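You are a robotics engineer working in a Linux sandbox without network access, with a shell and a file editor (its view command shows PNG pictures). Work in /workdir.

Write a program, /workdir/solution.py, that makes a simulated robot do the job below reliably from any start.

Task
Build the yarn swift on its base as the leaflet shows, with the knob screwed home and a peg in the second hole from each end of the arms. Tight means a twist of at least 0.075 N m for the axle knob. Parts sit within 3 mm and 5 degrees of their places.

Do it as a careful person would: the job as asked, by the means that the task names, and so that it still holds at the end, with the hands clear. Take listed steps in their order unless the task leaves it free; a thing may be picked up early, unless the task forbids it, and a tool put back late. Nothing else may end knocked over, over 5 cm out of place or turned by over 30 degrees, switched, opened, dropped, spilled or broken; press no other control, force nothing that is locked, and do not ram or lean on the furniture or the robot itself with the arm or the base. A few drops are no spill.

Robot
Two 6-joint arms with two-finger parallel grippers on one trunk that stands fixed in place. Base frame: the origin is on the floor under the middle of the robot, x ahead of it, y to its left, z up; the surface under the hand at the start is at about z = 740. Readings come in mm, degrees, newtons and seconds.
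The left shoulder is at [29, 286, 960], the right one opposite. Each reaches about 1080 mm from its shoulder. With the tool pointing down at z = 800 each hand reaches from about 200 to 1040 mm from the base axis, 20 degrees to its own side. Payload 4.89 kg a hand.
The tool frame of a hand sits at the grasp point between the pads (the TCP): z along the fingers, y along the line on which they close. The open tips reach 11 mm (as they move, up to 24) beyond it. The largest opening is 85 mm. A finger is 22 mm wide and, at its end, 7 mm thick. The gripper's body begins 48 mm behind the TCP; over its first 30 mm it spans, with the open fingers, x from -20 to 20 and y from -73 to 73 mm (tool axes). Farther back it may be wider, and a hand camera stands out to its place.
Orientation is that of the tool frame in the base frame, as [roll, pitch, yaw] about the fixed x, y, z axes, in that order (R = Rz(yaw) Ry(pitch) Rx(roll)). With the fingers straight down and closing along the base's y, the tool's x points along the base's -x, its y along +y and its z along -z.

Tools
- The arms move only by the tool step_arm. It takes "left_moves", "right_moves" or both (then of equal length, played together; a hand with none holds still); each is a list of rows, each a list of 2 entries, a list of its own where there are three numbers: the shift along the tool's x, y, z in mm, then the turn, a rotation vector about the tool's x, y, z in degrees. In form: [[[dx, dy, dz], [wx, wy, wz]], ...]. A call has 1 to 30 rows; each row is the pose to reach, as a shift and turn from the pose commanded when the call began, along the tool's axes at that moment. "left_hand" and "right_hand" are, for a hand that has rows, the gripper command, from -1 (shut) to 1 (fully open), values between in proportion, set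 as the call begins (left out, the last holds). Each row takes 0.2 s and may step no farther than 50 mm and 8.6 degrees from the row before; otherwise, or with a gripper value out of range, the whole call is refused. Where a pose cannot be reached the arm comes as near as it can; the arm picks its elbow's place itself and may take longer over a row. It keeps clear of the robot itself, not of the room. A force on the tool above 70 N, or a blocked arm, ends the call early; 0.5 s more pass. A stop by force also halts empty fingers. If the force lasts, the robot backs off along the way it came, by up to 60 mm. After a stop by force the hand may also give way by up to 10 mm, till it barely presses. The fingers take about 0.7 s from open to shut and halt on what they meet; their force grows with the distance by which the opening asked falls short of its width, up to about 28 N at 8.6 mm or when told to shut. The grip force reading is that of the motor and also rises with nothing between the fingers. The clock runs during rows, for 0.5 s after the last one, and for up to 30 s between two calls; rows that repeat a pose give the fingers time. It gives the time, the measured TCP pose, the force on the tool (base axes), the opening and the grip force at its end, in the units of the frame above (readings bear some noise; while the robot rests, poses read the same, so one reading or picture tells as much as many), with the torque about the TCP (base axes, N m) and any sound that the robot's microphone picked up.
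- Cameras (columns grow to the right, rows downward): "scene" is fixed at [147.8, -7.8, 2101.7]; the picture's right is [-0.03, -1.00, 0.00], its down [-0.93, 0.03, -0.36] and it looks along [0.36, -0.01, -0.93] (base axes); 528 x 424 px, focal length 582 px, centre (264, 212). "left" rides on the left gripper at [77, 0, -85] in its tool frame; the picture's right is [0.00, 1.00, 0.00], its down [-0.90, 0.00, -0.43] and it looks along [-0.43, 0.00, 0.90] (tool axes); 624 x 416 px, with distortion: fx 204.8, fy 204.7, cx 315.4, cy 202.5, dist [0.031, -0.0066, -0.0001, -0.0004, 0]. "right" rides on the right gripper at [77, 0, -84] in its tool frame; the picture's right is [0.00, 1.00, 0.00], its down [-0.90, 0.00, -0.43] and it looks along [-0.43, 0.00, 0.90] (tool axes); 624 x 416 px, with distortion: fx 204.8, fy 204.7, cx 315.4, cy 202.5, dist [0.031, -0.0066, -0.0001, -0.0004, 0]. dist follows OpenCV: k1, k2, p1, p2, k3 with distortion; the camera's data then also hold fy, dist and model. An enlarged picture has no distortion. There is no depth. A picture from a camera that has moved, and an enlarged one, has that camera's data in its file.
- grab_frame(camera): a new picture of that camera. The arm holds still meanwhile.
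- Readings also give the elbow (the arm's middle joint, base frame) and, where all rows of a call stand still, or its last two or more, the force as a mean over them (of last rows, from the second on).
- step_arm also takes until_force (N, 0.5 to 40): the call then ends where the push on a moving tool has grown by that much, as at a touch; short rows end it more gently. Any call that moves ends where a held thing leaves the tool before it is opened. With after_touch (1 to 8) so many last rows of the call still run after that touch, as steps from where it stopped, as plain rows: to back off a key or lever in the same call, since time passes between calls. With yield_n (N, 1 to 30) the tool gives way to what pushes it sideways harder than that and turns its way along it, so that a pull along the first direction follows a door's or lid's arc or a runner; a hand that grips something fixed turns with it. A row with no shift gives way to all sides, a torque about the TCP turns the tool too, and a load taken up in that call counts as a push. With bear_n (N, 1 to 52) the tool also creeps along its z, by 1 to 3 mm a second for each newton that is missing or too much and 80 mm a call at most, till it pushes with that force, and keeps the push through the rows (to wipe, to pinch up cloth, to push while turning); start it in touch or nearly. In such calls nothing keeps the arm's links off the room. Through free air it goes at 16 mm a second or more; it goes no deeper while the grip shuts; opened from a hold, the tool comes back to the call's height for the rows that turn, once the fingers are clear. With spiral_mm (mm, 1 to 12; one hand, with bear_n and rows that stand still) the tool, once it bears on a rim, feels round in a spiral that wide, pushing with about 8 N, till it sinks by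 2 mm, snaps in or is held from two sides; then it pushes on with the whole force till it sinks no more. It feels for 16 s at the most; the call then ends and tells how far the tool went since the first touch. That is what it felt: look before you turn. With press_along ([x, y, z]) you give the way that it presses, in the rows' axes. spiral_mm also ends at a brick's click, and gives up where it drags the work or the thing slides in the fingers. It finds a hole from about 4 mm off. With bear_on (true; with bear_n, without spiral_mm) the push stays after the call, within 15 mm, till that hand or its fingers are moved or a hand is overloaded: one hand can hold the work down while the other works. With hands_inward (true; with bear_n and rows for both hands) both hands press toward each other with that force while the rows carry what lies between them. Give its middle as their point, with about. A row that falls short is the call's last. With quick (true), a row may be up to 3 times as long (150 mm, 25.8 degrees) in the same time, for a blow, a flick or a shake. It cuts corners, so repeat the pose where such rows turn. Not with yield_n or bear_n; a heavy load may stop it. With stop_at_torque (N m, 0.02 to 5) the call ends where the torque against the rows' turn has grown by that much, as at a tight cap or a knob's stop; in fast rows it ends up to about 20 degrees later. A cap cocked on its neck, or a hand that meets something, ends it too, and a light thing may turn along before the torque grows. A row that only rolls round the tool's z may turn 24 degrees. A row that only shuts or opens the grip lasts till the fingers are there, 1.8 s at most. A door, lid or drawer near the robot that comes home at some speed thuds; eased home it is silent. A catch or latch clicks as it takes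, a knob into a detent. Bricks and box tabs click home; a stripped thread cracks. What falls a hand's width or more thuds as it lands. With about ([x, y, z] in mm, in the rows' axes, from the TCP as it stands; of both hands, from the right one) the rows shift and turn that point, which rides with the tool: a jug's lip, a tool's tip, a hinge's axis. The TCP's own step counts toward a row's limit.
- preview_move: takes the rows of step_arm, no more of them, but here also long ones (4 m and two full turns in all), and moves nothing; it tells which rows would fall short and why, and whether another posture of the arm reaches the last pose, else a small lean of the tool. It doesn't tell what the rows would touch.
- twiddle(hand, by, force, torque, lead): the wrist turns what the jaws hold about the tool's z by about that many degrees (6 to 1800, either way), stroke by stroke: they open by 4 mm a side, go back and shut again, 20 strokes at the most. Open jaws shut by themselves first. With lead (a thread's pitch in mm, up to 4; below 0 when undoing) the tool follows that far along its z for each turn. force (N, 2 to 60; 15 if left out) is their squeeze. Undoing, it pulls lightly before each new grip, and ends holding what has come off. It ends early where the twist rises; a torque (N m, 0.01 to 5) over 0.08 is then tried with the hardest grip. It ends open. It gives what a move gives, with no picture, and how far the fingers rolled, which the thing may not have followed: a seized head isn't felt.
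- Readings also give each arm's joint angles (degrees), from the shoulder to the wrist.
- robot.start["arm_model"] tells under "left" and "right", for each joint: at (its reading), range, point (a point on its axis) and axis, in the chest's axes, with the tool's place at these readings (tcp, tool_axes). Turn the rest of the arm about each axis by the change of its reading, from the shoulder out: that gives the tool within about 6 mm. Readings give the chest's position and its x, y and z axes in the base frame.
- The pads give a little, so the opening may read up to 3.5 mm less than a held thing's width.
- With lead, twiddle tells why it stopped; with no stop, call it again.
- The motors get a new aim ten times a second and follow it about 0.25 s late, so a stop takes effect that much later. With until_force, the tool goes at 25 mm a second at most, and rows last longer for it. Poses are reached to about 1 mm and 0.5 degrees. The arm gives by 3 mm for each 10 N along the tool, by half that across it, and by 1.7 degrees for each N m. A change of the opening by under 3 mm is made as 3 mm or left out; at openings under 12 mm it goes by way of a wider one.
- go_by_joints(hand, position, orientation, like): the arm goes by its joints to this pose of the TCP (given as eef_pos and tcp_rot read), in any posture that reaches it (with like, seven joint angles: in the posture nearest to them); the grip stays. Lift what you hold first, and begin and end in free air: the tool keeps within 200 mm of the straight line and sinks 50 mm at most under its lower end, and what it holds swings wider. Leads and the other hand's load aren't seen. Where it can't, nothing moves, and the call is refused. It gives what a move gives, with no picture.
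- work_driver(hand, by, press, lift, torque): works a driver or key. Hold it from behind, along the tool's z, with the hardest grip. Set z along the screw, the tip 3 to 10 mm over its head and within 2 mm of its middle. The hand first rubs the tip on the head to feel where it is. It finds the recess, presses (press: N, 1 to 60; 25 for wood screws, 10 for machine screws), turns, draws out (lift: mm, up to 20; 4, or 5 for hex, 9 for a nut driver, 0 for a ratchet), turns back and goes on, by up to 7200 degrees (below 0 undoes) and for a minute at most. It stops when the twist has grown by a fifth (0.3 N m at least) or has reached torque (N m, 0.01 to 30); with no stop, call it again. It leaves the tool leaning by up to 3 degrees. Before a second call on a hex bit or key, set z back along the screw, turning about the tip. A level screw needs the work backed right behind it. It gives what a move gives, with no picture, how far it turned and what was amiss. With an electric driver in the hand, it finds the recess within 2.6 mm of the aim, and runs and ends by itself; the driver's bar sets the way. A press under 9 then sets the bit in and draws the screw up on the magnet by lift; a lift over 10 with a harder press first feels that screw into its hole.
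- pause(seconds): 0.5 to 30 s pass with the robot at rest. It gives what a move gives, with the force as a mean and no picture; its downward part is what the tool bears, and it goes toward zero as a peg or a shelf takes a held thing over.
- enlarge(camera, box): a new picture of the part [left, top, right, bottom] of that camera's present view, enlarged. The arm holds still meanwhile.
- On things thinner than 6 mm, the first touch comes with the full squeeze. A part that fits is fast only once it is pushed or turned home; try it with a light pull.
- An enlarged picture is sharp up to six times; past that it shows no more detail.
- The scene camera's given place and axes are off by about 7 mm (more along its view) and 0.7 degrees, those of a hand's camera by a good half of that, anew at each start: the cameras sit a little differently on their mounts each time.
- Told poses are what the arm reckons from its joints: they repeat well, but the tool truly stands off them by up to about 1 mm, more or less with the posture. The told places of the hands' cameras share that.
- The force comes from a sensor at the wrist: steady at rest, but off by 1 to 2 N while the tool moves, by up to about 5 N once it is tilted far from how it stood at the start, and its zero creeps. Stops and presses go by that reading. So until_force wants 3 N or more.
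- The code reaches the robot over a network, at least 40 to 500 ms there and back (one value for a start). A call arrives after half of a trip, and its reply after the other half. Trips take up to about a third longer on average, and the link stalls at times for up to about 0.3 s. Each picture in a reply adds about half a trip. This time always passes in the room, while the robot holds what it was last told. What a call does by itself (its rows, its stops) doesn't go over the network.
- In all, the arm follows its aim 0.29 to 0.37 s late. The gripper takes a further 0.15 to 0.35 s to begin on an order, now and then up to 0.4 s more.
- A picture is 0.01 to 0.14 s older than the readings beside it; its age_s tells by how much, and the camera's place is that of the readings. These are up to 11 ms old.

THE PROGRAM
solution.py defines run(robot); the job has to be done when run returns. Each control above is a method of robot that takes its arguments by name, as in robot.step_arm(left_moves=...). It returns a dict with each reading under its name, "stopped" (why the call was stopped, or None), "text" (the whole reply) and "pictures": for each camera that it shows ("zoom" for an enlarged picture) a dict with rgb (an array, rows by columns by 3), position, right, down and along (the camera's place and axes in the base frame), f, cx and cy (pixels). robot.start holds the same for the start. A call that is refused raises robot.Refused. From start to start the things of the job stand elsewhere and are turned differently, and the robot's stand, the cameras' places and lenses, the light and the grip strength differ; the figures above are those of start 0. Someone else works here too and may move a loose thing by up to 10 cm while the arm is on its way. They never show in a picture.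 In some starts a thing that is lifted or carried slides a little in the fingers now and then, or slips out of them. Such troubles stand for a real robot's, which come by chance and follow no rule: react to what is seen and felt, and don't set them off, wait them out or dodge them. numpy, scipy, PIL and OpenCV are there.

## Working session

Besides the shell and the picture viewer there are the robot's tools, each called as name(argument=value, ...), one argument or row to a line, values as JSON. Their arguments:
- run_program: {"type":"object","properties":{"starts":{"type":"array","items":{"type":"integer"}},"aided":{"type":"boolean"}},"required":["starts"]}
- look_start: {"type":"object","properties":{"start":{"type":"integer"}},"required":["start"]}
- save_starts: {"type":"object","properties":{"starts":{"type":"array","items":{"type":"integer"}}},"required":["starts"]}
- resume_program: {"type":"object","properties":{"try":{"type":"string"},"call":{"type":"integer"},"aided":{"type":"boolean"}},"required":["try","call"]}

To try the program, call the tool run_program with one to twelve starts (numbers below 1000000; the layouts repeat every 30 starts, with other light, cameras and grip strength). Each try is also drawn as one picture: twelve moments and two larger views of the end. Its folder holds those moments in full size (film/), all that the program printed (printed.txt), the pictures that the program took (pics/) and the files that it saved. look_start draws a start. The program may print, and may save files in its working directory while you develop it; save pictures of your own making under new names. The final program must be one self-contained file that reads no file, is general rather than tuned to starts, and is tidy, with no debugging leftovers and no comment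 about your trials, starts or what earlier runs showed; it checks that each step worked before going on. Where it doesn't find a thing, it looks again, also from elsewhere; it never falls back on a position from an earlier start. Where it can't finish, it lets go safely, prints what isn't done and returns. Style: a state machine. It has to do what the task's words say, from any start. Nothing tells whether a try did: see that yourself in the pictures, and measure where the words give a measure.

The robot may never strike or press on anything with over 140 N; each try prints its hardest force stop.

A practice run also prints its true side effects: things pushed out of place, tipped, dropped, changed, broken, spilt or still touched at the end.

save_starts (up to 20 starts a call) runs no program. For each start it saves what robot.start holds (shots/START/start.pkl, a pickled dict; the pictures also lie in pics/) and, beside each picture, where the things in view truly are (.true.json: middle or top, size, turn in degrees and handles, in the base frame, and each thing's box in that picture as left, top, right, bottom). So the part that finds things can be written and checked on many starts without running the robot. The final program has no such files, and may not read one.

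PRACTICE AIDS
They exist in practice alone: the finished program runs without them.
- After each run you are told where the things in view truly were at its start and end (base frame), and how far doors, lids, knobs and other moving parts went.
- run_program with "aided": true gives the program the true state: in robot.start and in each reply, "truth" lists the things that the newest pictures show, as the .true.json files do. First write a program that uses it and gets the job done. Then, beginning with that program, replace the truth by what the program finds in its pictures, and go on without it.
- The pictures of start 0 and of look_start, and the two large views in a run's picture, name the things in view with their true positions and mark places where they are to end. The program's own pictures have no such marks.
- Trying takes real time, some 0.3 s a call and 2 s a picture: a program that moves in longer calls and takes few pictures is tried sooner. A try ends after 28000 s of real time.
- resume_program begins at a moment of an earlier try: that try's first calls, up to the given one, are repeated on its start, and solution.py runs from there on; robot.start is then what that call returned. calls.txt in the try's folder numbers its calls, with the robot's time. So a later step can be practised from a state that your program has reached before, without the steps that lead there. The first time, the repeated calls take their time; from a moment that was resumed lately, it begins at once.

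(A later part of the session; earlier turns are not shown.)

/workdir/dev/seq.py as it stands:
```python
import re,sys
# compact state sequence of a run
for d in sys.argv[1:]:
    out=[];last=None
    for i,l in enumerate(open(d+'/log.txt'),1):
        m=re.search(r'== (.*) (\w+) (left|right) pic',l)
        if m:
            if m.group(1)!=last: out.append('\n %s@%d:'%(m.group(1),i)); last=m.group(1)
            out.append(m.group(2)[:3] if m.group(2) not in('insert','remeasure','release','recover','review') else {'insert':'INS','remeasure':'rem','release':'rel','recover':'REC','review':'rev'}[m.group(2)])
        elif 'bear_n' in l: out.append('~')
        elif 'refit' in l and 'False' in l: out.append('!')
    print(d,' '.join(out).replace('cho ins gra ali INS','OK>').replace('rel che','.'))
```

run_program(
  starts=[283,300,303,304,305,306,308,309,310,311,312,313],
  aided=true,
)

```text
start 283: the program ran to its end; ended at 1046 s after 458 calls; force stops 0; side effects: none; picture: runs/036_start283/film.png
truly, at the start (base frame, mm): cross foot middle [780.0, 333.0, 762.0], turned -6.0 degrees; swift hub middle [664.0, -234.0, 765.0], turned 79.0 degrees; swift arm middle [805.0, 438.0, 758.0], turned 5.0 degrees; swift arm middle [799.0, 500.0, 758.0], turned 5.0 degrees; skein peg middle [878.0, -144.0, 807.0], turned -86.0 degrees; yarn rest middle [707.0, -160.0, 755.0], turned -172.0 degrees; skein peg middle [881.0, -190.0, 807.0], turned -86.0 degrees; yarn rest middle [742.0, -262.0, 755.0], turned -86.0 degrees; skein peg middle [884.0, -236.0, 807.0], turned -86.0 degrees; yarn rest middle [805.0, -178.0, 755.0], turned -86.0 degrees; skein peg middle [887.0, -282.0, 807.0], turned -86.0 degrees; yarn rest middle [807.0,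 -246.0, 755.0], turned 85.0 degrees; axle knob middle [658.0, -309.0, 758.0], turned -176.0 degrees; fittings board middle [768.0, -221.0, 754.0], turned -86.0 degrees; arm board middle [805.0, 433.0, 746.0], turned -85.0 degrees; swift base middle [802.0, 100.0, 786.0], turned -90.0 degrees
truly, at the end (base frame, mm): cross foot middle [802.0, 100.0, 752.0], turned -1.0 degrees; swift hub middle [802.0, 100.0, 781.0], turned 90.0 degrees; swift arm middle [802.0, 100.0, 809.0], turned -46.0 degrees; swift arm middle [802.0, 100.0, 809.0], turned 45.0 degrees; skein peg middle [895.0, 191.0, 858.0], turned -56.0 degrees; yarn rest middle [895.0, 191.0, 826.0], turned -148.0 degrees; skein peg middle [710.0, 9.0, 858.0], turned -56.0 degrees; yarn rest middle [711.0, 9.0, 826.0], turned -80.0 degrees; skein peg middle [712.0, 194.0, 858.0], turned -56.0 degrees; yarn rest middle [712.0, 193.0, 826.0], turned -60.0 degrees; skein peg middle [893.0, 7.0, 858.0], turned -55.0 degrees; yarn rest middle [893.0, 7.0, 826.0], turned 100.0 degrees; axle knob middle [802.0, 100.0, 830.0], turned -48.0 degrees
yarn rest 2: the fingers shut to 33 mm on a part of 38 mm
The yarn swift is built.

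start 300: the program ran to its end; ended at 1124 s after 403 calls; force stops 0; side effects: none; picture: runs/036_start300/film.png
truly, at the start (base frame, mm): cross foot middle [612.0, 218.0, 760.0], turned 5.0 degrees; swift hub middle [502.0, -303.0, 765.0], turned -44.0 degrees; swift arm middle [647.0, 288.0, 758.0], turned 5.0 degrees; swift arm middle [641.0, 351.0, 758.0], turned 5.0 degrees; skein peg middle [732.0, -300.0, 807.0], turned -88.0 degrees; yarn rest middle [604.0, -315.0, 755.0], turned 96.0 degrees; skein peg middle [734.0, -346.0, 807.0], turned -88.0 degrees; yarn rest middle [594.0, -415.0, 755.0], turned -88.0 degrees; skein peg middle [736.0, -392.0, 807.0], turned -88.0 degrees; yarn rest middle [659.0, -332.0, 755.0], turned -88.0 degrees; skein peg middle [738.0, -438.0, 807.0], turned -88.0 degrees; yarn rest middle [662.0, -412.0, 755.0], turned -88.0 degrees; axle knob middle [522.0, -423.0, 758.0], turned -88.0 degrees; arm board middle [647.0, 283.0, 746.0], turned -85.0 degrees; swift base middle [652.0, -50.0, 786.0], turned -90.0 degrees; fittings board middle [620.0, -374.0, 754.0], turned -88.0 degrees
truly, at the end (base frame, mm): cross foot middle [653.0, -50.0, 752.0], turned 0.0 degrees; swift hub middle [653.0, -50.0, 781.0], turned -31.0 degrees; swift arm middle [653.0, -50.0, 809.0], turned -45.0 degrees; swift arm middle [653.0, -50.0, 809.0], turned 46.0 degrees; skein peg middle [561.0, 41.0, 858.0], turned -56.0 degrees; yarn rest middle [604.0, -315.0, 755.0], turned 96.0 degrees; skein peg middle [826.0, -122.0, 747.0], turned 17.0 degrees; yarn rest middle [594.0, -415.0, 755.0], turned -88.0 degrees; skein peg middle [744.0, 43.0, 858.0], turned -65.0 degrees; yarn rest middle [659.0, -332.0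, 755.0], turned -88.0 degrees; skein peg middle [745.0, -142.0, 858.0], turned -76.0 degrees; yarn rest middle [662.0, -412.0, 755.0], turned -88.0 degrees; axle knob middle [653.0, -50.0, 830.0], turned -36.0 degrees; fittings board middle [620.0, -374.0, 754.0], turned -88.0 degrees
peg 3: the right hand was stopped: stopped in row 9 (right hand): the held thing left the tool; the commanded pose is now the measured one
peg 3: the right hand was stopped: stopped in row 7 (right hand): the held thing left the tool; the commanded pose is now the measured one
peg 4: no hand gets at the part
peg 4: no hand gets at the part
peg 4: no hand gets at the part
peg 4: no hand gets at the part
peg 4: no hand gets at the part
Not done: peg 4, yarn rest 1, yarn rest 2, yarn rest 3, yarn rest 4

start 303: the program ran to its end; ended at 883 s after 416 calls; force stops 0; side effects: none; picture: runs/036_start303/film.png
truly, at the start (base frame, mm): cross foot middle [643.0, 202.0, 761.0], turned -18.0 degrees; swift hub middle [481.0, -328.0, 765.0], turned -83.0 degrees; swift arm middle [659.0, 319.0, 758.0], turned 1.0 degrees; swift arm middle [658.0, 382.0, 758.0], turned 1.0 degrees; skein peg middle [723.0, -292.0, 807.0], turned -93.0 degrees; yarn rest middle [567.0, -340.0, 755.0], turned -108.0 degrees; skein peg middle [720.0, -338.0, 807.0], turned -93.0 degrees; yarn rest middle [576.0, -417.0, 755.0], turned 85.0 degrees; skein peg middle [718.0, -384.0, 807.0], turned -93.0 degrees; yarn rest middle [659.0, -278.0, 755.0], turned 132.0 degrees; skein peg middle [715.0, -430.0, 807.0], turned -93.0 degrees; yarn rest middle [645.0, -357.0, 755.0], turned -99.0 degrees; axle knob middle [475.0, -465.0, 752.0], turned -19.0 degrees; fittings board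 middle [604.0, -355.0, 754.0], turned -93.0 degrees; arm board middle [659.0, 314.0, 746.0], turned -89.0 degrees; swift base middle [652.0, -50.0, 786.0], turned -90.0 degrees
truly, at the end (base frame, mm): cross foot middle [652.0, -50.0, 752.0], turned 0.0 degrees; swift hub middle [652.0, -50.0, 781.0], turned -46.0 degrees; swift arm middle [652.0, -50.0, 809.0], turned -46.0 degrees; swift arm middle [652.0, -50.0, 809.0], turned 44.0 degrees; skein peg middle [559.0, -139.0, 858.0], turned -80.0 degrees; yarn rest middle [746.0, 40.0, 826.0], turned -172.0 degrees; skein peg middle [562.0, 44.0, 858.0], turned -58.0 degrees; yarn rest middle [742.0, -142.0, 826.0], turned 88.0 degrees; skein peg middle [742.0, -143.0, 858.0], turned -80.0 degrees; yarn rest middle [559.0, -139.0, 826.0], turned -82.0 degrees; skein peg middle [746.0, 40.0, 858.0], turned -77.0 degrees; yarn rest middle [563.0, 44.0, 826.0], turned -135.0 degrees; axle knob middle [652.0, -50.0, 830.0], turned 18.0 degrees; fittings board middle [604.0, -355.0, 754.0], turned -93.0 degrees; arm board middle [659.0, 314.0, 746.0], turned -89.0 degrees
The yarn swift is built.

start 304: the program ran to its end; ended at 1099 s after 467 calls; force stops 0; side effects: none; picture: runs/036_start304/film.png
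truly, at the start (base frame, mm): cross foot middle [677.0, 375.0, 760.0], turned 1.0 degrees; swift hub middle [596.0, -133.0, 765.0], turned -94.0 degrees; swift arm middle [716.0, 443.0, 758.0], turned 1.0 degrees; swift arm middle [715.0, 506.0, 758.0], turned 1.0 degrees; skein peg middle [812.0, -131.0, 807.0], turned -94.0 degrees; yarn rest middle [669.0, -121.0, 755.0], turned 84.0 degrees; skein peg middle [809.0, -177.0, 807.0], turned -94.0 degrees; yarn rest middle [649.0, -210.0, 755.0], turned 10.0 degrees; skein peg middle [805.0, -222.0, 807.0], turned -94.0 degrees; yarn rest middle [735.0, -154.0, 755.0], turned -94.0 degrees; skein peg middle [802.0, -268.0, 807.0], turned -94.0 degrees; yarn rest middle [728.0, -273.0, 755.0], turned -153.0 degrees; axle knob middle [576.0, -271.0, 758.0], turned -64.0 degrees; fittings board middle [692.0, -191.0, 754.0], turned -94.0 degrees; arm board middle [716.0, 438.0, 746.0], turned -89.0 degrees; swift base middle [702.0, 100.0, 786.0], turned -90.0 degrees
truly, at the end (base frame, mm): cross foot middle [702.0, 95.0, 752.0], turned 0.0 degrees; swift hub middle [702.0, 95.0, 781.0], turned -81.0 degrees; swift arm middle [702.0, 95.0, 809.0], turned -45.0 degrees; swift arm middle [702.0, 95.0, 809.0], turned 44.0 degrees; skein peg middle [794.0, 186.0, 858.0], turned -56.0 degrees; yarn rest middle [611.0, 188.0, 826.0], turned 84.0 degrees; skein peg middle [609.0, 4.0, 858.0], turned -78.0 degrees; yarn rest middle [794.0, 186.0, 826.0], turned 89.0 degrees; yarn rest middle [608.0, 4.0, 826.0], turned -54.0 degrees; skein peg middle [793.0, 3.0, 858.0], turned -101.0 degrees; yarn rest middle [793.0, 3.0, 826.0], turned -90.0 degrees; axle knob middle [702.0, 95.0, 830.0], turned -18.0 degrees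; arm board middle [716.0, 438.0, 746.0], turned -89.0 degrees
cross foot: the left hand was stopped: stopped in row 7 (left hand): the held thing left the tool; the commanded pose is now the measured one
The yarn swift is built.

start 305: the program ran to its end; ended at 1203 s after 454 calls; force stops 0; side effects: none; picture: runs/036_start305/film.png
truly, at the start (base frame, mm): cross foot middle [661.0, 308.0, 760.0], turned -4.0 degrees; swift hub middle [556.0, -326.0, 765.0], turned -15.0 degrees; swift arm middle [705.0, 372.0, 758.0], turned -4.0 degrees; swift arm middle [710.0, 435.0, 758.0], turned -4.0 degrees; skein peg middle [773.0, -237.0, 807.0], turned -81.0 degrees; yarn rest middle [637.0, -289.0, 755.0], turned -81.0 degrees; skein peg middle [781.0, -283.0, 807.0], turned -81.0 degrees; yarn rest middle [661.0, -403.0, 755.0], turned 160.0 degrees; skein peg middle [788.0, -328.0, 807.0], turned -81.0 degrees; yarn rest middle [704.0, -278.0, 755.0], turned -81.0 degrees; skein peg middle [795.0, -373.0, 807.0], turned -81.0 degrees; yarn rest middle [733.0, -373.0, 755.0], turned -131.0 degrees; axle knob middle [579.0, -384.0, 758.0], turned -81.0 degrees; fittings board middle [671.0, -324.0, 754.0], turned -81.0 degrees; swift base middle [702.0, 0.0, 786.0], turned -90.0 degrees; arm board middle [705.0, 367.0, 746.0], turned -94.0 degrees
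truly, at the end (base frame, mm): cross foot middle [702.0, 1.0, 752.0], turned 0.0 degrees; swift hub middle [703.0, 1.0, 781.0], turned 30.0 degrees; swift arm middle [703.0, 1.0, 809.0], turned -45.0 degrees; swift arm middle [703.0, 1.0, 809.0], turned 44.0 degrees; skein peg middle [610.0, 93.0, 858.0], turned -55.0 degrees; yarn rest middle [797.0, 91.0, 826.0], turned -162.0 degrees; skein peg middle [797.0, 91.0, 858.0], turned -54.0 degrees; yarn rest middle [795.0, -90.0, 826.0], turned 157.0 degrees; skein peg middle [795.0, -90.0, 858.0], turned -79.0 degrees; yarn rest middle [611.0, 93.0, 826.0], turned -117.0 degrees; skein peg middle [609.0, -89.0, 858.0], turned -57.0 degrees; yarn rest middle [609.0, -90.0, 826.0], turned -79.0 degrees; axle knob middle [702.0, 1.0, 830.0], turned -46.0 degrees
The yarn swift is built.

start 306: the program ran to its end; ended at 963 s after 453 calls; force stops 0; side effects: none; picture: runs/036_start306/film.png
truly, at the start (base frame, mm): cross foot middle [607.0, 198.0, 760.0], turned -8.0 degrees; swift hub middle [497.0, -372.0, 765.0], turned -108.0 degrees; swift arm middle [655.0, 259.0, 758.0], turned -8.0 degrees; swift arm middle [663.0, 322.0, 758.0], turned -8.0 degrees; skein peg middle [724.0, -331.0, 807.0], turned -85.0 degrees; yarn rest middle [574.0, -400.0, 755.0], turned 14.0 degrees; skein peg middle [729.0, -377.0, 807.0], turned -85.0 degrees; yarn rest middle [502.0, -453.0, 755.0], turned 24.0 degrees; skein peg middle [733.0, -423.0, 807.0], turned -85.0 degrees; yarn rest middle [652.0, -367.0, 755.0], turned -85.0 degrees; skein peg middle [737.0, -469.0, 807.0], turned -85.0 degrees; yarn rest middle [660.0, -447.0, 755.0], turned -85.0 degrees; axle knob middle [623.0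, -527.0, 752.0], turned -64.0 degrees; fittings board middle [616.0, -411.0, 754.0], turned -85.0 degrees; arm board middle [654.0, 255.0, 746.0], turned -98.0 degrees; swift base middle [652.0, -100.0, 786.0], turned -90.0 degrees
truly, at the end (base frame, mm): cross foot middle [652.0, -100.0, 752.0], turned 0.0 degrees; swift hub middle [652.0, -100.0, 781.0], turned -91.0 degrees; swift arm middle [652.0, -100.0, 809.0], turned -45.0 degrees; swift arm middle [652.0, -100.0, 809.0], turned 45.0 degrees; skein peg middle [744.0, -9.0, 858.0], turned -79.0 degrees; yarn rest middle [744.0, -193.0, 826.0], turned -33.0 degrees; skein peg middle [743.0, -193.0, 858.0], turned -57.0 degrees; yarn rest middle [744.0, -8.0, 826.0], turned -29.0 degrees; skein peg middle [561.0, -8.0, 858.0], turned -57.0 degrees; yarn rest middle [560.0, -191.0, 826.0], turned -32.0 degrees; skein peg middle [560.0, -191.0, 858.0], turned -80.0 degrees; yarn rest middle [561.0, -8.0, 826.0], turned -118.0 degrees; axle knob middle [652.0, -100.0, 830.0], turned -48.0 degrees; fittings board middle [616.0, -411.0, 754.0], turned -85.0 degrees
hub: the right hand was stopped: stopped in row 6 (right hand): the held thing left the tool; the commanded pose is now the measured one
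The yarn swift is built.

start 308: the program ran to its end; ended at 980 s after 429 calls; force stops 0; side effects: none; picture: runs/036_start308/film.png
truly, at the start (base frame, mm): cross foot middle [613.0, 277.0, 760.0], turned 6.0 degrees; swift hub middle [532.0, -220.0, 765.0], turned -90.0 degrees; swift arm middle [645.0, 348.0, 758.0], turned 6.0 degrees; swift arm middle [639.0, 410.0, 758.0], turned 6.0 degrees; skein peg middle [747.0, -201.0, 807.0], turned -90.0 degrees; yarn rest middle [604.0, -230.0, 755.0], turned -90.0 degrees; skein peg middle [747.0, -247.0, 807.0], turned -90.0 degrees; yarn rest middle [587.0, -306.0, 755.0], turned -90.0 degrees; skein peg middle [747.0, -293.0, 807.0], turned -90.0 degrees; yarn rest middle [672.0, -230.0, 755.0], turned -90.0 degrees; skein peg middle [747.0, -339.0, 807.0], turned -90.0 degrees; yarn rest middle [526.0, -297.0, 755.0], turned 9.0 degrees; axle knob middle [564.0, -360.0, 758.0], turned -103.0 degrees; fittings board middle [632.0, -270.0, 754.0], turned -90.0 degrees; swift base middle [652.0, 50.0, 786.0], turned -90.0 degrees; arm board middle [646.0, 343.0, 746.0], turned -84.0 degrees
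truly, at the end (base frame, mm): cross foot middle [653.0, 51.0, 752.0], turned 0.0 degrees; swift hub middle [653.0, 51.0, 781.0], turned -58.0 degrees; swift arm middle [653.0, 51.0, 809.0], turned -46.0 degrees; swift arm middle [653.0, 51.0, 809.0], turned 44.0 degrees; skein peg middle [560.0, -40.0, 858.0], turned -79.0 degrees; yarn rest middle [562.0, 143.0, 826.0], turned -115.0 degrees; skein peg middle [562.0, 143.0, 858.0], turned -36.0 degrees; yarn rest middle [743.0, -43.0, 826.0], turned -125.0 degrees; skein peg middle [744.0, -43.0, 858.0], turned -57.0 degrees; yarn rest middle [560.0, -40.0, 826.0], turned -60.0 degrees; skein peg middle [745.0, 142.0, 858.0], turned -57.0 degrees; yarn rest middle [746.0, 142.0, 826.0], turned -17.0 degrees; axle knob middle [653.0, 51.0, 830.0], turned -94.0 degrees; arm board middle [646.0, 343.0, 746.0], turned -84.0 degrees
The yarn swift is built.

start 309: the program ran to its end; ended at 1022 s after 425 calls; force stops 0; side effects: none; picture: runs/036_start309/film.png
truly, at the start (base frame, mm): cross foot middle [628.0, 333.0, 760.0], turned 2.0 degrees; swift hub middle [508.0, -262.0, 765.0], turned 76.0 degrees; swift arm middle [666.0, 401.0, 758.0], turned 2.0 degrees; swift arm middle [664.0, 464.0, 758.0], turned 2.0 degrees; skein peg middle [720.0, -202.0, 807.0], turned -88.0 degrees; yarn rest middle [578.0, -237.0, 755.0], turned -88.0 degrees; skein peg middle [722.0, -248.0, 807.0], turned -88.0 degrees; yarn rest middle [562.0, -347.0, 755.0], turned -96.0 degrees; skein peg middle [724.0, -294.0, 807.0], turned -88.0 degrees; yarn rest middle [648.0, -210.0, 755.0], turned -8.0 degrees; skein peg middle [726.0, -340.0, 807.0], turned -88.0 degrees; yarn rest middle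 [642.0, -337.0, 755.0], turned 31.0 degrees; axle knob middle [486.0, -333.0, 758.0], turned 132.0 degrees; arm board middle [666.0, 396.0, 746.0], turned -88.0 degrees; fittings board middle [608.0, -276.0, 754.0], turned -88.0 degrees; swift base middle [652.0, 50.0, 786.0], turned -90.0 degrees
truly, at the end (base frame, mm): cross foot middle [650.0, 50.0, 752.0], turned 0.0 degrees; swift hub middle [651.0, 50.0, 781.0], turned 99.0 degrees; swift arm middle [651.0, 50.0, 809.0], turned -46.0 degrees; swift arm middle [651.0, 50.0, 809.0], turned 45.0 degrees; skein peg middle [558.0, -41.0, 858.0], turned -57.0 degrees; yarn rest middle [741.0, -43.0, 826.0], turned -152.0 degrees; skein peg middle [560.0, 143.0, 858.0], turned -55.0 degrees; yarn rest middle [743.0, 141.0, 826.0], turned -126.0 degrees; skein peg middle [741.0, -43.0, 858.0], turned -80.0 degrees; yarn rest middle [560.0, 143.0, 826.0], turned -31.0 degrees; skein peg middle [743.0, 141.0, 858.0], turned -58.0 degrees; yarn rest middle [558.0, -41.0, 826.0], turned 81.0 degrees; axle knob middle [651.0, 50.0, 830.0], turned 167.0 degrees; arm board middle [666.0, 396.0, 746.0], turned -88.0 degrees
The yarn swift is built.

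start 310: the program ran to its end; ended at 1176 s after 497 calls; force stops 0; side effects: none; picture: runs/036_start310/film.png
truly, at the start (base frame, mm): cross foot middle [743.0, 212.0, 760.0], turned -1.0 degrees; swift hub middle [672.0, -253.0, 765.0], turned -93.0 degrees; swift arm middle [785.0, 279.0, 758.0], turned -1.0 degrees; swift arm middle [786.0, 342.0, 758.0], turned -1.0 degrees; skein peg middle [888.0, -247.0, 807.0], turned -93.0 degrees; yarn rest middle [743.0, -267.0, 755.0], turned -93.0 degrees; skein peg middle [885.0, -293.0, 807.0], turned -93.0 degrees; yarn rest middle [738.0, -347.0, 755.0], turned -93.0 degrees; skein peg middle [882.0, -339.0, 807.0], turned -93.0 degrees; yarn rest middle [824.0, -250.0, 755.0], turned -171.0 degrees; skein peg middle [879.0, -385.0, 807.0], turned -93.0 degrees; yarn rest middle [797.0, -370.0, 755.0], turned -80.0 degrees; axle knob middle [677.0, -381.0, 758.0], turned -82.0 degrees; fittings board middle [769.0, -309.0, 754.0], turned -93.0 degrees; arm board middle [784.0, 274.0, 746.0], turned -91.0 degrees
truly, at the end (base frame, mm): cross foot middle [802.0, -1.0, 752.0], turned 0.0 degrees; swift hub middle [801.0, -1.0, 781.0], turned -24.0 degrees; swift arm middle [801.0, -1.0, 809.0], turned -45.0 degrees; swift arm middle [801.0, -1.0, 809.0], turned 45.0 degrees; skein peg middle [710.0, -93.0, 858.0], turned -78.0 degrees; yarn rest middle [894.0, -92.0, 826.0], turned -48.0 degrees; skein peg middle [708.0, 91.0, 858.0], turned -83.0 degrees; yarn rest middle [893.0, 92.0, 826.0], turned -29.0 degrees; skein peg middle [894.0, -92.0, 858.0], turned -79.0 degrees; yarn rest middle [710.0, -93.0, 826.0], turned -139.0 degrees; skein peg middle [893.0, 92.0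, 858.0], turned -56.0 degrees; yarn rest middle [708.0, 91.0, 826.0], turned 119.0 degrees; axle knob middle [801.0, -1.0, 830.0], turned 16.0 degrees
hub: the part catches 5 mm over its seat
yarn rest 2: the part catches 90 mm over its seat
The yarn swift is built.

start 311: the program ran to its end; ended at 1009 s after 446 calls; force stops 0; side effects: none; picture: runs/036_start311/film.png
truly, at the start (base frame, mm): cross foot middle [697.0, 323.0, 762.0], turned -155.0 degrees; swift hub middle [632.0, -170.0, 765.0], turned -90.0 degrees; swift arm middle [756.0, 440.0, 758.0], turned 5.0 degrees; swift arm middle [751.0, 503.0, 758.0], turned 5.0 degrees; skein peg middle [847.0, -151.0, 807.0], turned -90.0 degrees; yarn rest middle [704.0, -180.0, 755.0], turned -90.0 degrees; skein peg middle [847.0, -197.0, 807.0], turned -90.0 degrees; yarn rest middle [704.0, -260.0, 755.0], turned -90.0 degrees; skein peg middle [847.0, -243.0, 807.0], turned -90.0 degrees; yarn rest middle [772.0, -180.0, 755.0], turned -90.0 degrees; skein peg middle [847.0, -289.0, 807.0], turned -90.0 degrees; yarn rest middle [772.0, -260.0, 755.0], turned -90.0 degrees; axle knob middle [607.0, -297.0, 758.0], turned -86.0 degrees; fittings board middle [732.0, -220.0, 754.0], turned -90.0 degrees; arm board middle [756.0, 435.0, 746.0], turned -85.0 degrees
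truly, at the end (base frame, mm): cross foot middle [752.0, 101.0, 752.0], turned -180.0 degrees; swift hub middle [752.0, 101.0, 781.0], turned -66.0 degrees; swift arm middle [752.0, 101.0, 809.0], turned -46.0 degrees; swift arm middle [752.0, 101.0, 809.0], turned 45.0 degrees; skein peg middle [660.0, 9.0, 858.0], turned -74.0 degrees; yarn rest middle [843.0, 8.0, 826.0], turned -159.0 degrees; skein peg middle [661.0, 194.0, 858.0], turned -47.0 degrees; yarn rest middle [844.0, 193.0, 826.0], turned -15.0 degrees; skein peg middle [843.0, 8.0, 858.0], turned -79.0 degrees; yarn rest middle [660.0, 9.0, 826.0], turned -42.0 degrees; skein peg middle [844.0, 193.0, 858.0], turned -57.0 degrees; yarn rest middle [662.0, 194.0, 826.0], turned -111.0 degrees; axle knob middle [752.0, 101.0, 830.0], turned -44.0 degrees
hub: the right hand was stopped: stopped in row 6 (right hand): the held thing left the tool; the commanded pose is now the measured one
The yarn swift is built.

start 312: the program ran to its end; ended at 947 s after 430 calls; force stops 0; side effects: none; picture: runs/036_start312/film.png
truly, at the start (base frame, mm): cross foot middle [695.0, 187.0, 760.0], turned 5.0 degrees; swift hub middle [563.0, -343.0, 765.0], turned -94.0 degrees; swift arm middle [728.0, 258.0, 758.0], turned 5.0 degrees; swift arm middle [723.0, 320.0, 758.0], turned 5.0 degrees; skein peg middle [779.0, -340.0, 807.0], turned -94.0 degrees; yarn rest middle [643.0, -377.0, 755.0], turned -80.0 degrees; skein peg middle [775.0, -386.0, 807.0], turned -94.0 degrees; yarn rest middle [578.0, -409.0, 755.0], turned -9.0 degrees; skein peg middle [772.0, -432.0, 807.0], turned -94.0 degrees; yarn rest middle [711.0, -369.0, 755.0], turned -161.0 degrees;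 skein peg middle [768.0, -478.0, 807.0], turned -94.0 degrees; yarn rest middle [698.0, -475.0, 755.0], turned 170.0 degrees; axle knob middle [570.0, -466.0, 758.0], turned 48.0 degrees; fittings board middle [659.0, -400.0, 754.0], turned -94.0 degrees; swift base middle [702.0, -100.0, 786.0], turned -90.0 degrees; arm board middle [729.0, 253.0, 746.0], turned -85.0 degrees
truly, at the end (base frame, mm): cross foot middle [699.0, -99.0, 752.0], turned -1.0 degrees; swift hub middle [700.0, -99.0, 781.0], turned -66.0 degrees; swift arm middle [699.0, -99.0, 809.0], turned -46.0 degrees; swift arm middle [699.0, -99.0, 809.0], turned 43.0 degrees; skein peg middle [604.0, -187.0, 858.0], turned -80.0 degrees; yarn rest middle [789.0, -192.0, 826.0], turned -143.0 degrees; skein peg middle [610.0, -5.0, 858.0], turned -57.0 degrees; yarn rest middle [795.0, -9.0, 826.0], turned -55.0 degrees; skein peg middle [789.0, -193.0, 858.0], turned -80.0 degrees; yarn rest middle [605.0, -187.0, 826.0], turned -118.0 degrees; skein peg middle [794.0, -10.0, 858.0], turned -104.0 degrees; yarn rest middle [610.0, -5.0, 826.0], turned 177.0 degrees; axle knob middle [700.0, -99.0, 830.0], turned 129.0 degrees; fittings board middle [659.0, -400.0, 754.0], turned -94.0 degrees
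The yarn swift is built.

start 313: the program ran to its end; ended at 1168 s after 463 calls; force stops 0; side effects: none; picture: runs/036_start313/film.png
truly, at the start (base frame, mm): cross foot middle [780.0, 333.0, 762.0], turned -6.0 degrees; swift hub middle [664.0, -234.0, 765.0], turned 79.0 degrees; swift arm middle [805.0, 438.0, 758.0], turned 5.0 degrees; swift arm middle [799.0, 500.0, 758.0], turned 5.0 degrees; skein peg middle [878.0, -144.0, 807.0], turned -86.0 degrees; yarn rest middle [707.0, -160.0, 755.0], turned -172.0 degrees; skein peg middle [881.0, -190.0, 807.0], turned -86.0 degrees; yarn rest middle [742.0, -262.0, 755.0], turned -86.0 degrees; skein peg middle [884.0, -236.0, 807.0], turned -86.0 degrees; yarn rest middle [805.0, -178.0, 755.0], turned -86.0 degrees; skein peg middle [887.0, -282.0, 807.0], turned -86.0 degrees; yarn rest middle [807.0, -246.0, 755.0], turned 85.0 degrees; axle knob middle [658.0, -309.0, 758.0], turned -176.0 degrees; arm board middle [805.0, 433.0, 746.0], turned -85.0 degrees; swift base middle [802.0, 100.0, 786.0], turned -90.0 degrees
truly, at the end (base frame, mm): cross foot middle [803.0, 100.0, 752.0], turned 0.0 degrees; swift hub middle [803.0, 100.0, 782.0], turned 88.0 degrees; swift arm middle [803.0, 100.0, 809.0], turned -46.0 degrees; swift arm middle [803.0, 100.0, 809.0], turned 45.0 degrees; skein peg middle [895.0, 192.0, 858.0], turned -57.0 degrees; yarn rest middle [895.0, 192.0, 826.0], turned -128.0 degrees; skein peg middle [711.0, 8.0, 858.0], turned -67.0 degrees; yarn rest middle [894.0, 7.0, 826.0], turned -78.0 degrees; skein peg middle [713.0, 193.0, 858.0], turned -57.0 degrees; yarn rest middle [711.0, 8.0, 826.0], turned -48.0 degrees; skein peg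 middle [894.0, 7.0, 858.0], turned -57.0 degrees; yarn rest middle [713.0, 193.0, 826.0], turned 107.0 degrees; axle knob middle [803.0, 100.0, 830.0], turned 175.0 degrees
The yarn swift is built.
```

View /workdir/runs/036_start300/film.png

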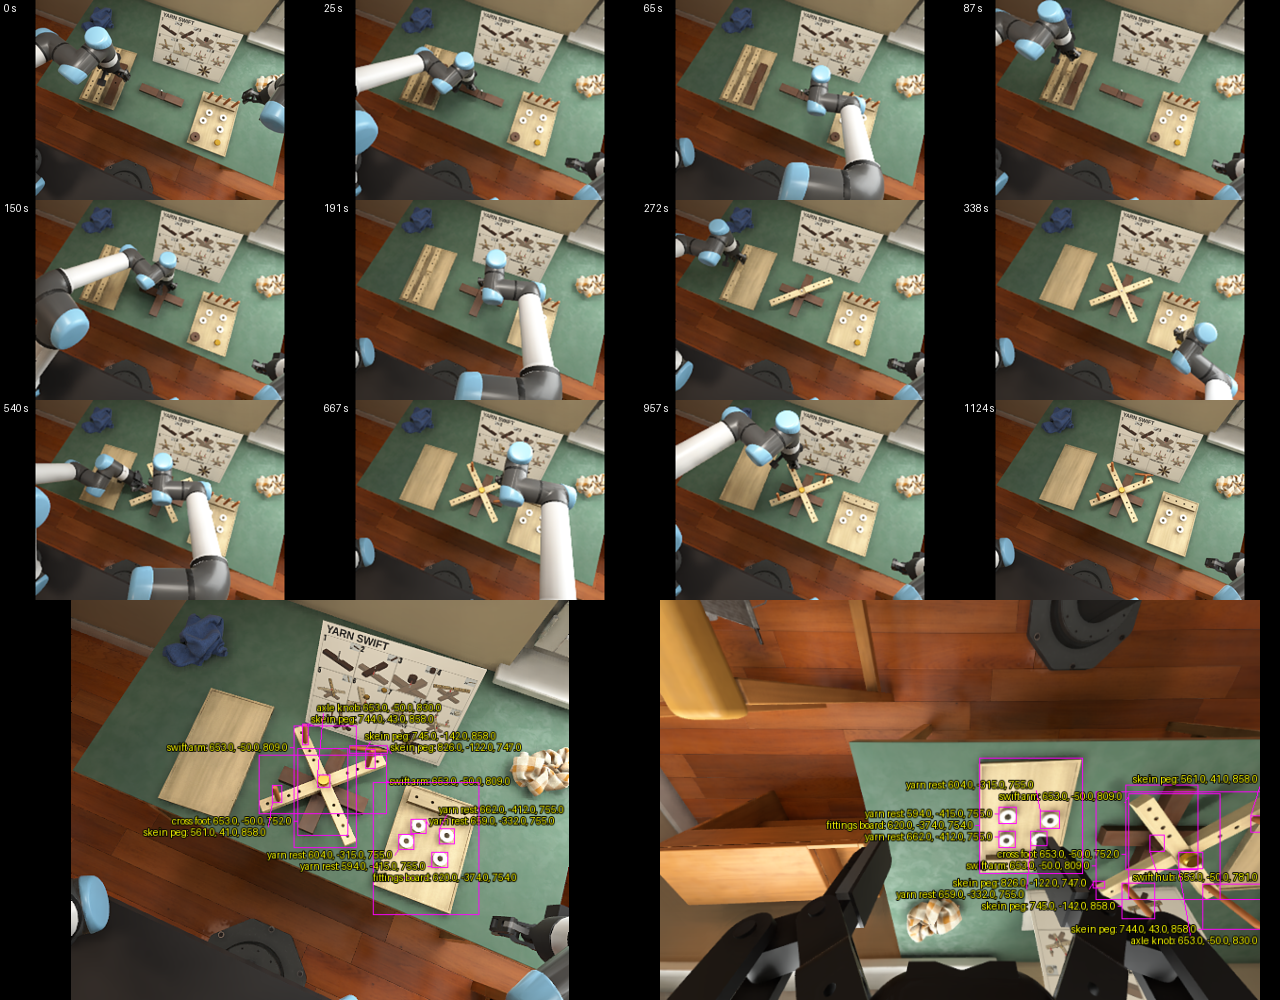

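```bash
cd /workdir; python dev/seq.py runs/036_start300 | tail -n 6 | cut -c1-600; grep leaflet runs/036_start300/log.txt | cut -c1-200; awk '/== peg 3 choose/{f=1} f' runs/036_start300/log.txt | grep -v -E "refit (arm|base)" | sed -E 's/\[0\.[0-9, .]+\] \[/[/' | cut -c1-230 | head -75
```

```text
 upper arm@60: OK> ~ . 
 knob@80: OK> scr ~ . 
 peg 1@103: rem OK> . 
 peg 2@129: OK> . 
 peg 3@146: cho ins gra ali REC sea cho ins gra REC sea OK> . 
 peg 4@210: cho ins cho ret rem cho ins cho ret rem cho tak cho sea cho ins cho ret rem cho ins cho ret rem cho ins cho ret giv
[22 38s]   leaflet ['[ 850.01 -123.    740.22] y2.4 ax[-49.6  -2.6]']
[253 648s] == peg 3 choose right pic 82
[253 648s] == peg 3 inspect right pic 82
[257 653s]   refit peg True s0.82 n224 [ 734.47 -345.12  807.42] y-5.5 ax[ 0.1 -0. ] d [-1.01 -0.18  0.49] T[0.5 0.9 0.4] y-88.0 t0
[257 653s]   plan right peg [ 734.47 -345.12  807.42] y-5.5 ax[ 0.1 -0. ] grip 0
[257 653s] == peg 3 grasp right pic 84
[259 655s]   refit peg True s0.82 n113  [ 734.91 -345.07  807.34] y-5.5 ax[ 0. -0.] d [ 0.44  0.04 -0.08] T[0.9 0.9 0.3] y-88.0 t0
[260 658s]   . step_arm {'until_force': 7} [734.9, -345.2, 861.7] F [0.1, 0.8, 0.4] T [-0.12, 0.03, 0.0] op 32.6  
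[264 664s]   hold s0.79/0.79 [-0.29  0.47 54.46] d [-0.2   0.47  0.22] [ 0.37 -0.21  0.  ] alt [-0.26  0.47  0.34] [ 0.41 -0.21  0.  ] T[0.8 1.2 0.1] y-88.0 t0
[264 664s] == peg 3 align right pic 86
[265 667s]   . step_arm {} [657.4, -169.8, 986.8] F [0.4, 0.3, -0.2] T [-0.04, 0.06, 0.0] op 0.0 stopped in row 9 (right hand): the held thing left the tool; ['heard: thud']
[265 667s] PRINT peg 3: the right hand was stopped: stopped in row 9 (right hand): the held thing left the tool; the commanded pose is now the measured one
[265 667s] == peg 3 recover right pic 86
[266 669s] == peg 3 search right pic 86
[274 683s]   suspects peg [ 662.22 -174.21  771.22] y117.9 ax[-26.8  50.7] TRUTH [([732.0, -300.0, 807.0], -88.0, 0), ([662.0, -175.0, 771.0], 28.0, 90), ([744.0, 43.0, 858.0], -64.0, 0), ([745.0, -141.0, 858.0], -69.0, 0)]
[278 694s]   refit peg True s0.72 n257 [ 661.85 -174.14  771.45] y118.0 ax[-26.9  50.6] d [-0.37  0.06  0.24] T[-0.1  0.9  0.5] y28.0 t90
[282 700s]   refit peg True s0.75 n242 [ 661.81 -174.05  771.42] y117.9 ax[-26.9  50.6] d [-0.04  0.09 -0.04] T[-0.2  0.9  0.4] y28.0 t90
[282 700s] == peg 3 choose right pic 94
[282 700s] == peg 3 inspect right pic 94
[286 705s]   refit peg True s0.77 n242 [ 661.84 -174.04  771.32] y117.9 ax[-26.9  50.6] d [ 0.03  0.01 -0.1 ] T[-0.2  1.   0.3] y28.0 t90
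[286 705s]   plan right peg [ 661.84 -174.04  771.32] y117.9 ax[-26.9  50.6] grip 15
[286 705s] == peg 3 grasp right pic 96
[288 721s]   refit peg True s0.77 n123  [ 662.08 -174.28  771.08] y117.9 ax[-26.8  50.6] d [ 0.23 -0.24 -0.24] T[0.1 0.7 0.1] y28.0 t90
[289 724s]   . step_arm {'until_force': 7} [676.8, -202.6, 791.8] F [0.1, 0.9, 0.1] T [-0.13, 0.02, 0.0] op 32.0  
[292 729s]   . step_arm {} [676.5, -202.6, 840.7] F [0.2, 0.3, -0.7] T [-0.04, 0.04, -0.02] op 0.0 stopped in row 7 (right hand): the held thing left the tool; 
[292 729s] PRINT peg 3: the right hand was stopped: stopped in row 7 (right hand): the held thing left the tool; the commanded pose is now the measured one
[292 729s] == peg 3 recover right pic 97
[294 733s] == peg 3 search right pic 97
[302 749s]   suspects peg  TRUTH [([732.0, -300.0, 807.0], -88.0, 0), ([826.0, -122.0, 747.0], 17.0, 90), ([744.0, 43.0, 858.0], -64.0, 0), ([745.0, -141.0, 858.0], -69.0, 0)]
[306 760s]   suspects peg [ 825.49 -120.84  748.75] y107.6 ax[-17.5  54.6]; [ 819.64 -105.9   750.47] y-70.7 ax[ 17.2 -54.7]; [ 808.29 -109.76  771.27] y106.4 ax[-17.7  54.5]; [419.77 128.41 741.73] y-90.3 ax[-0.1 57.3]v TRUTH [([
[310 770s]   refit peg True s0.65 n243 [ 825.93 -120.77  747.29] y15.9 ax[-17.   54.7]v d [ 0.44  0.07 -1.46] T[-0.1  1.2  0.3] y17.0 t90
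[314 776s]   refit peg True s0.74 n253 [ 826.18 -120.56  747.26] y-72.6 ax[-17.2  54.6]v d [ 0.25  0.21 -0.03] T[0.2 1.4 0.3] y17.0 t90
[314 776s] == peg 3 choose right pic 107
[314 776s] == peg 3 inspect right pic 107
[318 781s]   refit peg True s0.82 n226 [ 732.99 -298.89  807.15] y-6.3 ax[ 0.1 -0. ] d [-0.95 -0.12  0.52] T[1.  1.1 0.1] y-88.0 t0
[318 781s]   plan right peg [ 732.99 -298.89  807.15] y-6.3 ax[ 0.1 -0. ] grip 0
[318 781s] == peg 3 grasp right pic 109
[320 783s]   refit peg True s0.82 n113  [ 732.85 -299.05  807.07] y-6.3 ax[ 0.  -0.1] d [-0.15 -0.16 -0.08] T[0.8 0.9 0.1] y-88.0 t0
[321 787s]   . step_arm {'until_force': 7} [732.7, -298.8, 861.6] F [0.0, 0.6, 0.7] T [-0.09, 0.01, -0.01] op 32.0  
[325 792s]   hold s0.78/0.78 [-0.73  0.27 54.56] d [-0.29  0.27 -0.04] [ 0.48 -0.13  0.  ] alt [-0.26  0.27 -0.1 ] [ 0.53 -0.16 -0.  ] T[ 0.6  1.5 -0.4] y-88.0 t1
[325 792s] == peg 3 align right pic 111
[331 800s]   hold s0.72/0.72 [-0.65  0.31 54.63] d [-0.07  0.04 -0.  ] alt [0.04 0.04 0.13] [-0.09  0.06  0.  ] T[0.5 1.5 0.4] y-52.0 t0
[332 802s]   settle x1 goal [560.33  41.92 933.35] miss [ 0.27 -0.12 -0.05] [ 0.16  0.01 -0.08] slack/roll [208.97  -0.91]
[332 802s] == peg 3 insert right pic 114
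[333 805s]   . step_arm {'until_force': 5} [560.4, 42.2, 907.6] F [-0.9, 2.0, 4.3] T [-0.03, 0.1, 0.01] op 13.9  
[333 805s] == peg 3 release right pic 114
[336 810s] == peg 3 check right pic 114
[340 814s]   refit peg True s0.81 n225 [560.75  42.68 858.47] y0.0 ax[0. 0.] d [0.47 0.13 0.75] T[-0.3  1.7  0.5] y-56.0 t0
[340 814s] == peg 4 choose right pic 116
[340 814s] == peg 4 inspect right pic 116
[344 822s]   refit peg True s0.72 n253 [ 826.04 -120.63  747.18] y-72.5 ax[-17.2  54.6]v d [-0.14 -0.08 -0.08] T[0.  1.4 0.2] y17.0 t90
[344 822s] == peg 4 choose right pic 118
[344 822s] == peg 4 rethink right pic 118
[344 822s] PRINT peg 4: no hand gets at the part
[344 822s] == peg 4 remeasure right pic 118
[348 857s] == peg 4 choose right pic 120
[348 857s] == peg 4 inspect right pic 120
[352 869s]   refit peg True s0.67 n253 [ 826.12 -120.54  747.42] y-72.5 ax[-17.2  54.6]v d [0.07 0.1  0.24] T[0.1 1.5 0.4] y17.0 t90
[352 869s] == peg 4 choose right pic 122
[352 869s] == peg 4 rethink right pic 122
[352 869s] PRINT peg 4: no hand gets at the part
[352 869s] == peg 4 remeasure right pic 122
[356 904s] == peg 4 choose right pic 124
[356 904s] == peg 4 take_stock right pic 124
[365 924s]   stock rest [ 604.53 -314.11  755.29] y1.3 ax[-0.  0.]; rest [ 594.51 -413.56  755.35] y0.1 ax[-0.  0.]; rest [ 659.43 -331.08  754.82] y-0.0 ax[-0.  0.]; rest [ 662.57 -410.99  754.84] y0.1 ax[-0.  0.]
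[365 924s] == peg 4 choose left pic 128
[365 924s] == peg 4 search left pic 128
[374 976s]   suspects peg [ 826.11 -120.75  747.6 ] y107.2 ax[-17.   54.7]; [ 821.02 -116.25  762.51] y107.1 ax[-17.1  54.7]; [ 821.77 -126.4   771.82] y-112.0 ax[-14.1  54.5]v; [744.84  63.5  806.2 ] y-0.1 ax[-1.3 -7.3] TRUTH [([
[378 986s]   refit peg True s0.71 n244 [ 825.81 -120.67  747.84] y-72.4 ax[-17.2  54.6]v d [-0.29  0.08  0.23] T[-0.2  1.3  0.8] y17.0 t90
[382 991s]   refit peg True s0.73 n253 [ 825.97 -120.48  747.43] y-73.2 ax[-17.2  54.6]v d [ 0.16  0.19 -0.4 ] T[-0.   1.5  0.4] y17.0 t90
[382 991s] == peg 4 choose right pic 136
[382 991s] == peg 4 inspect right pic 136
[386 997s]   refit peg True s0.71 n253 [ 826.24 -120.74  747.01] y-72.6 ax[-17.2  54.6]v d [ 0.27 -0.26 -0.42] T[0.2 1.3 0. ] y17.0 t90
[386 997s] == peg 4 choose right pic 138
[386 997s] == peg 4 rethink right pic 138
[386 997s] PRINT peg 4: no hand gets at the part
```

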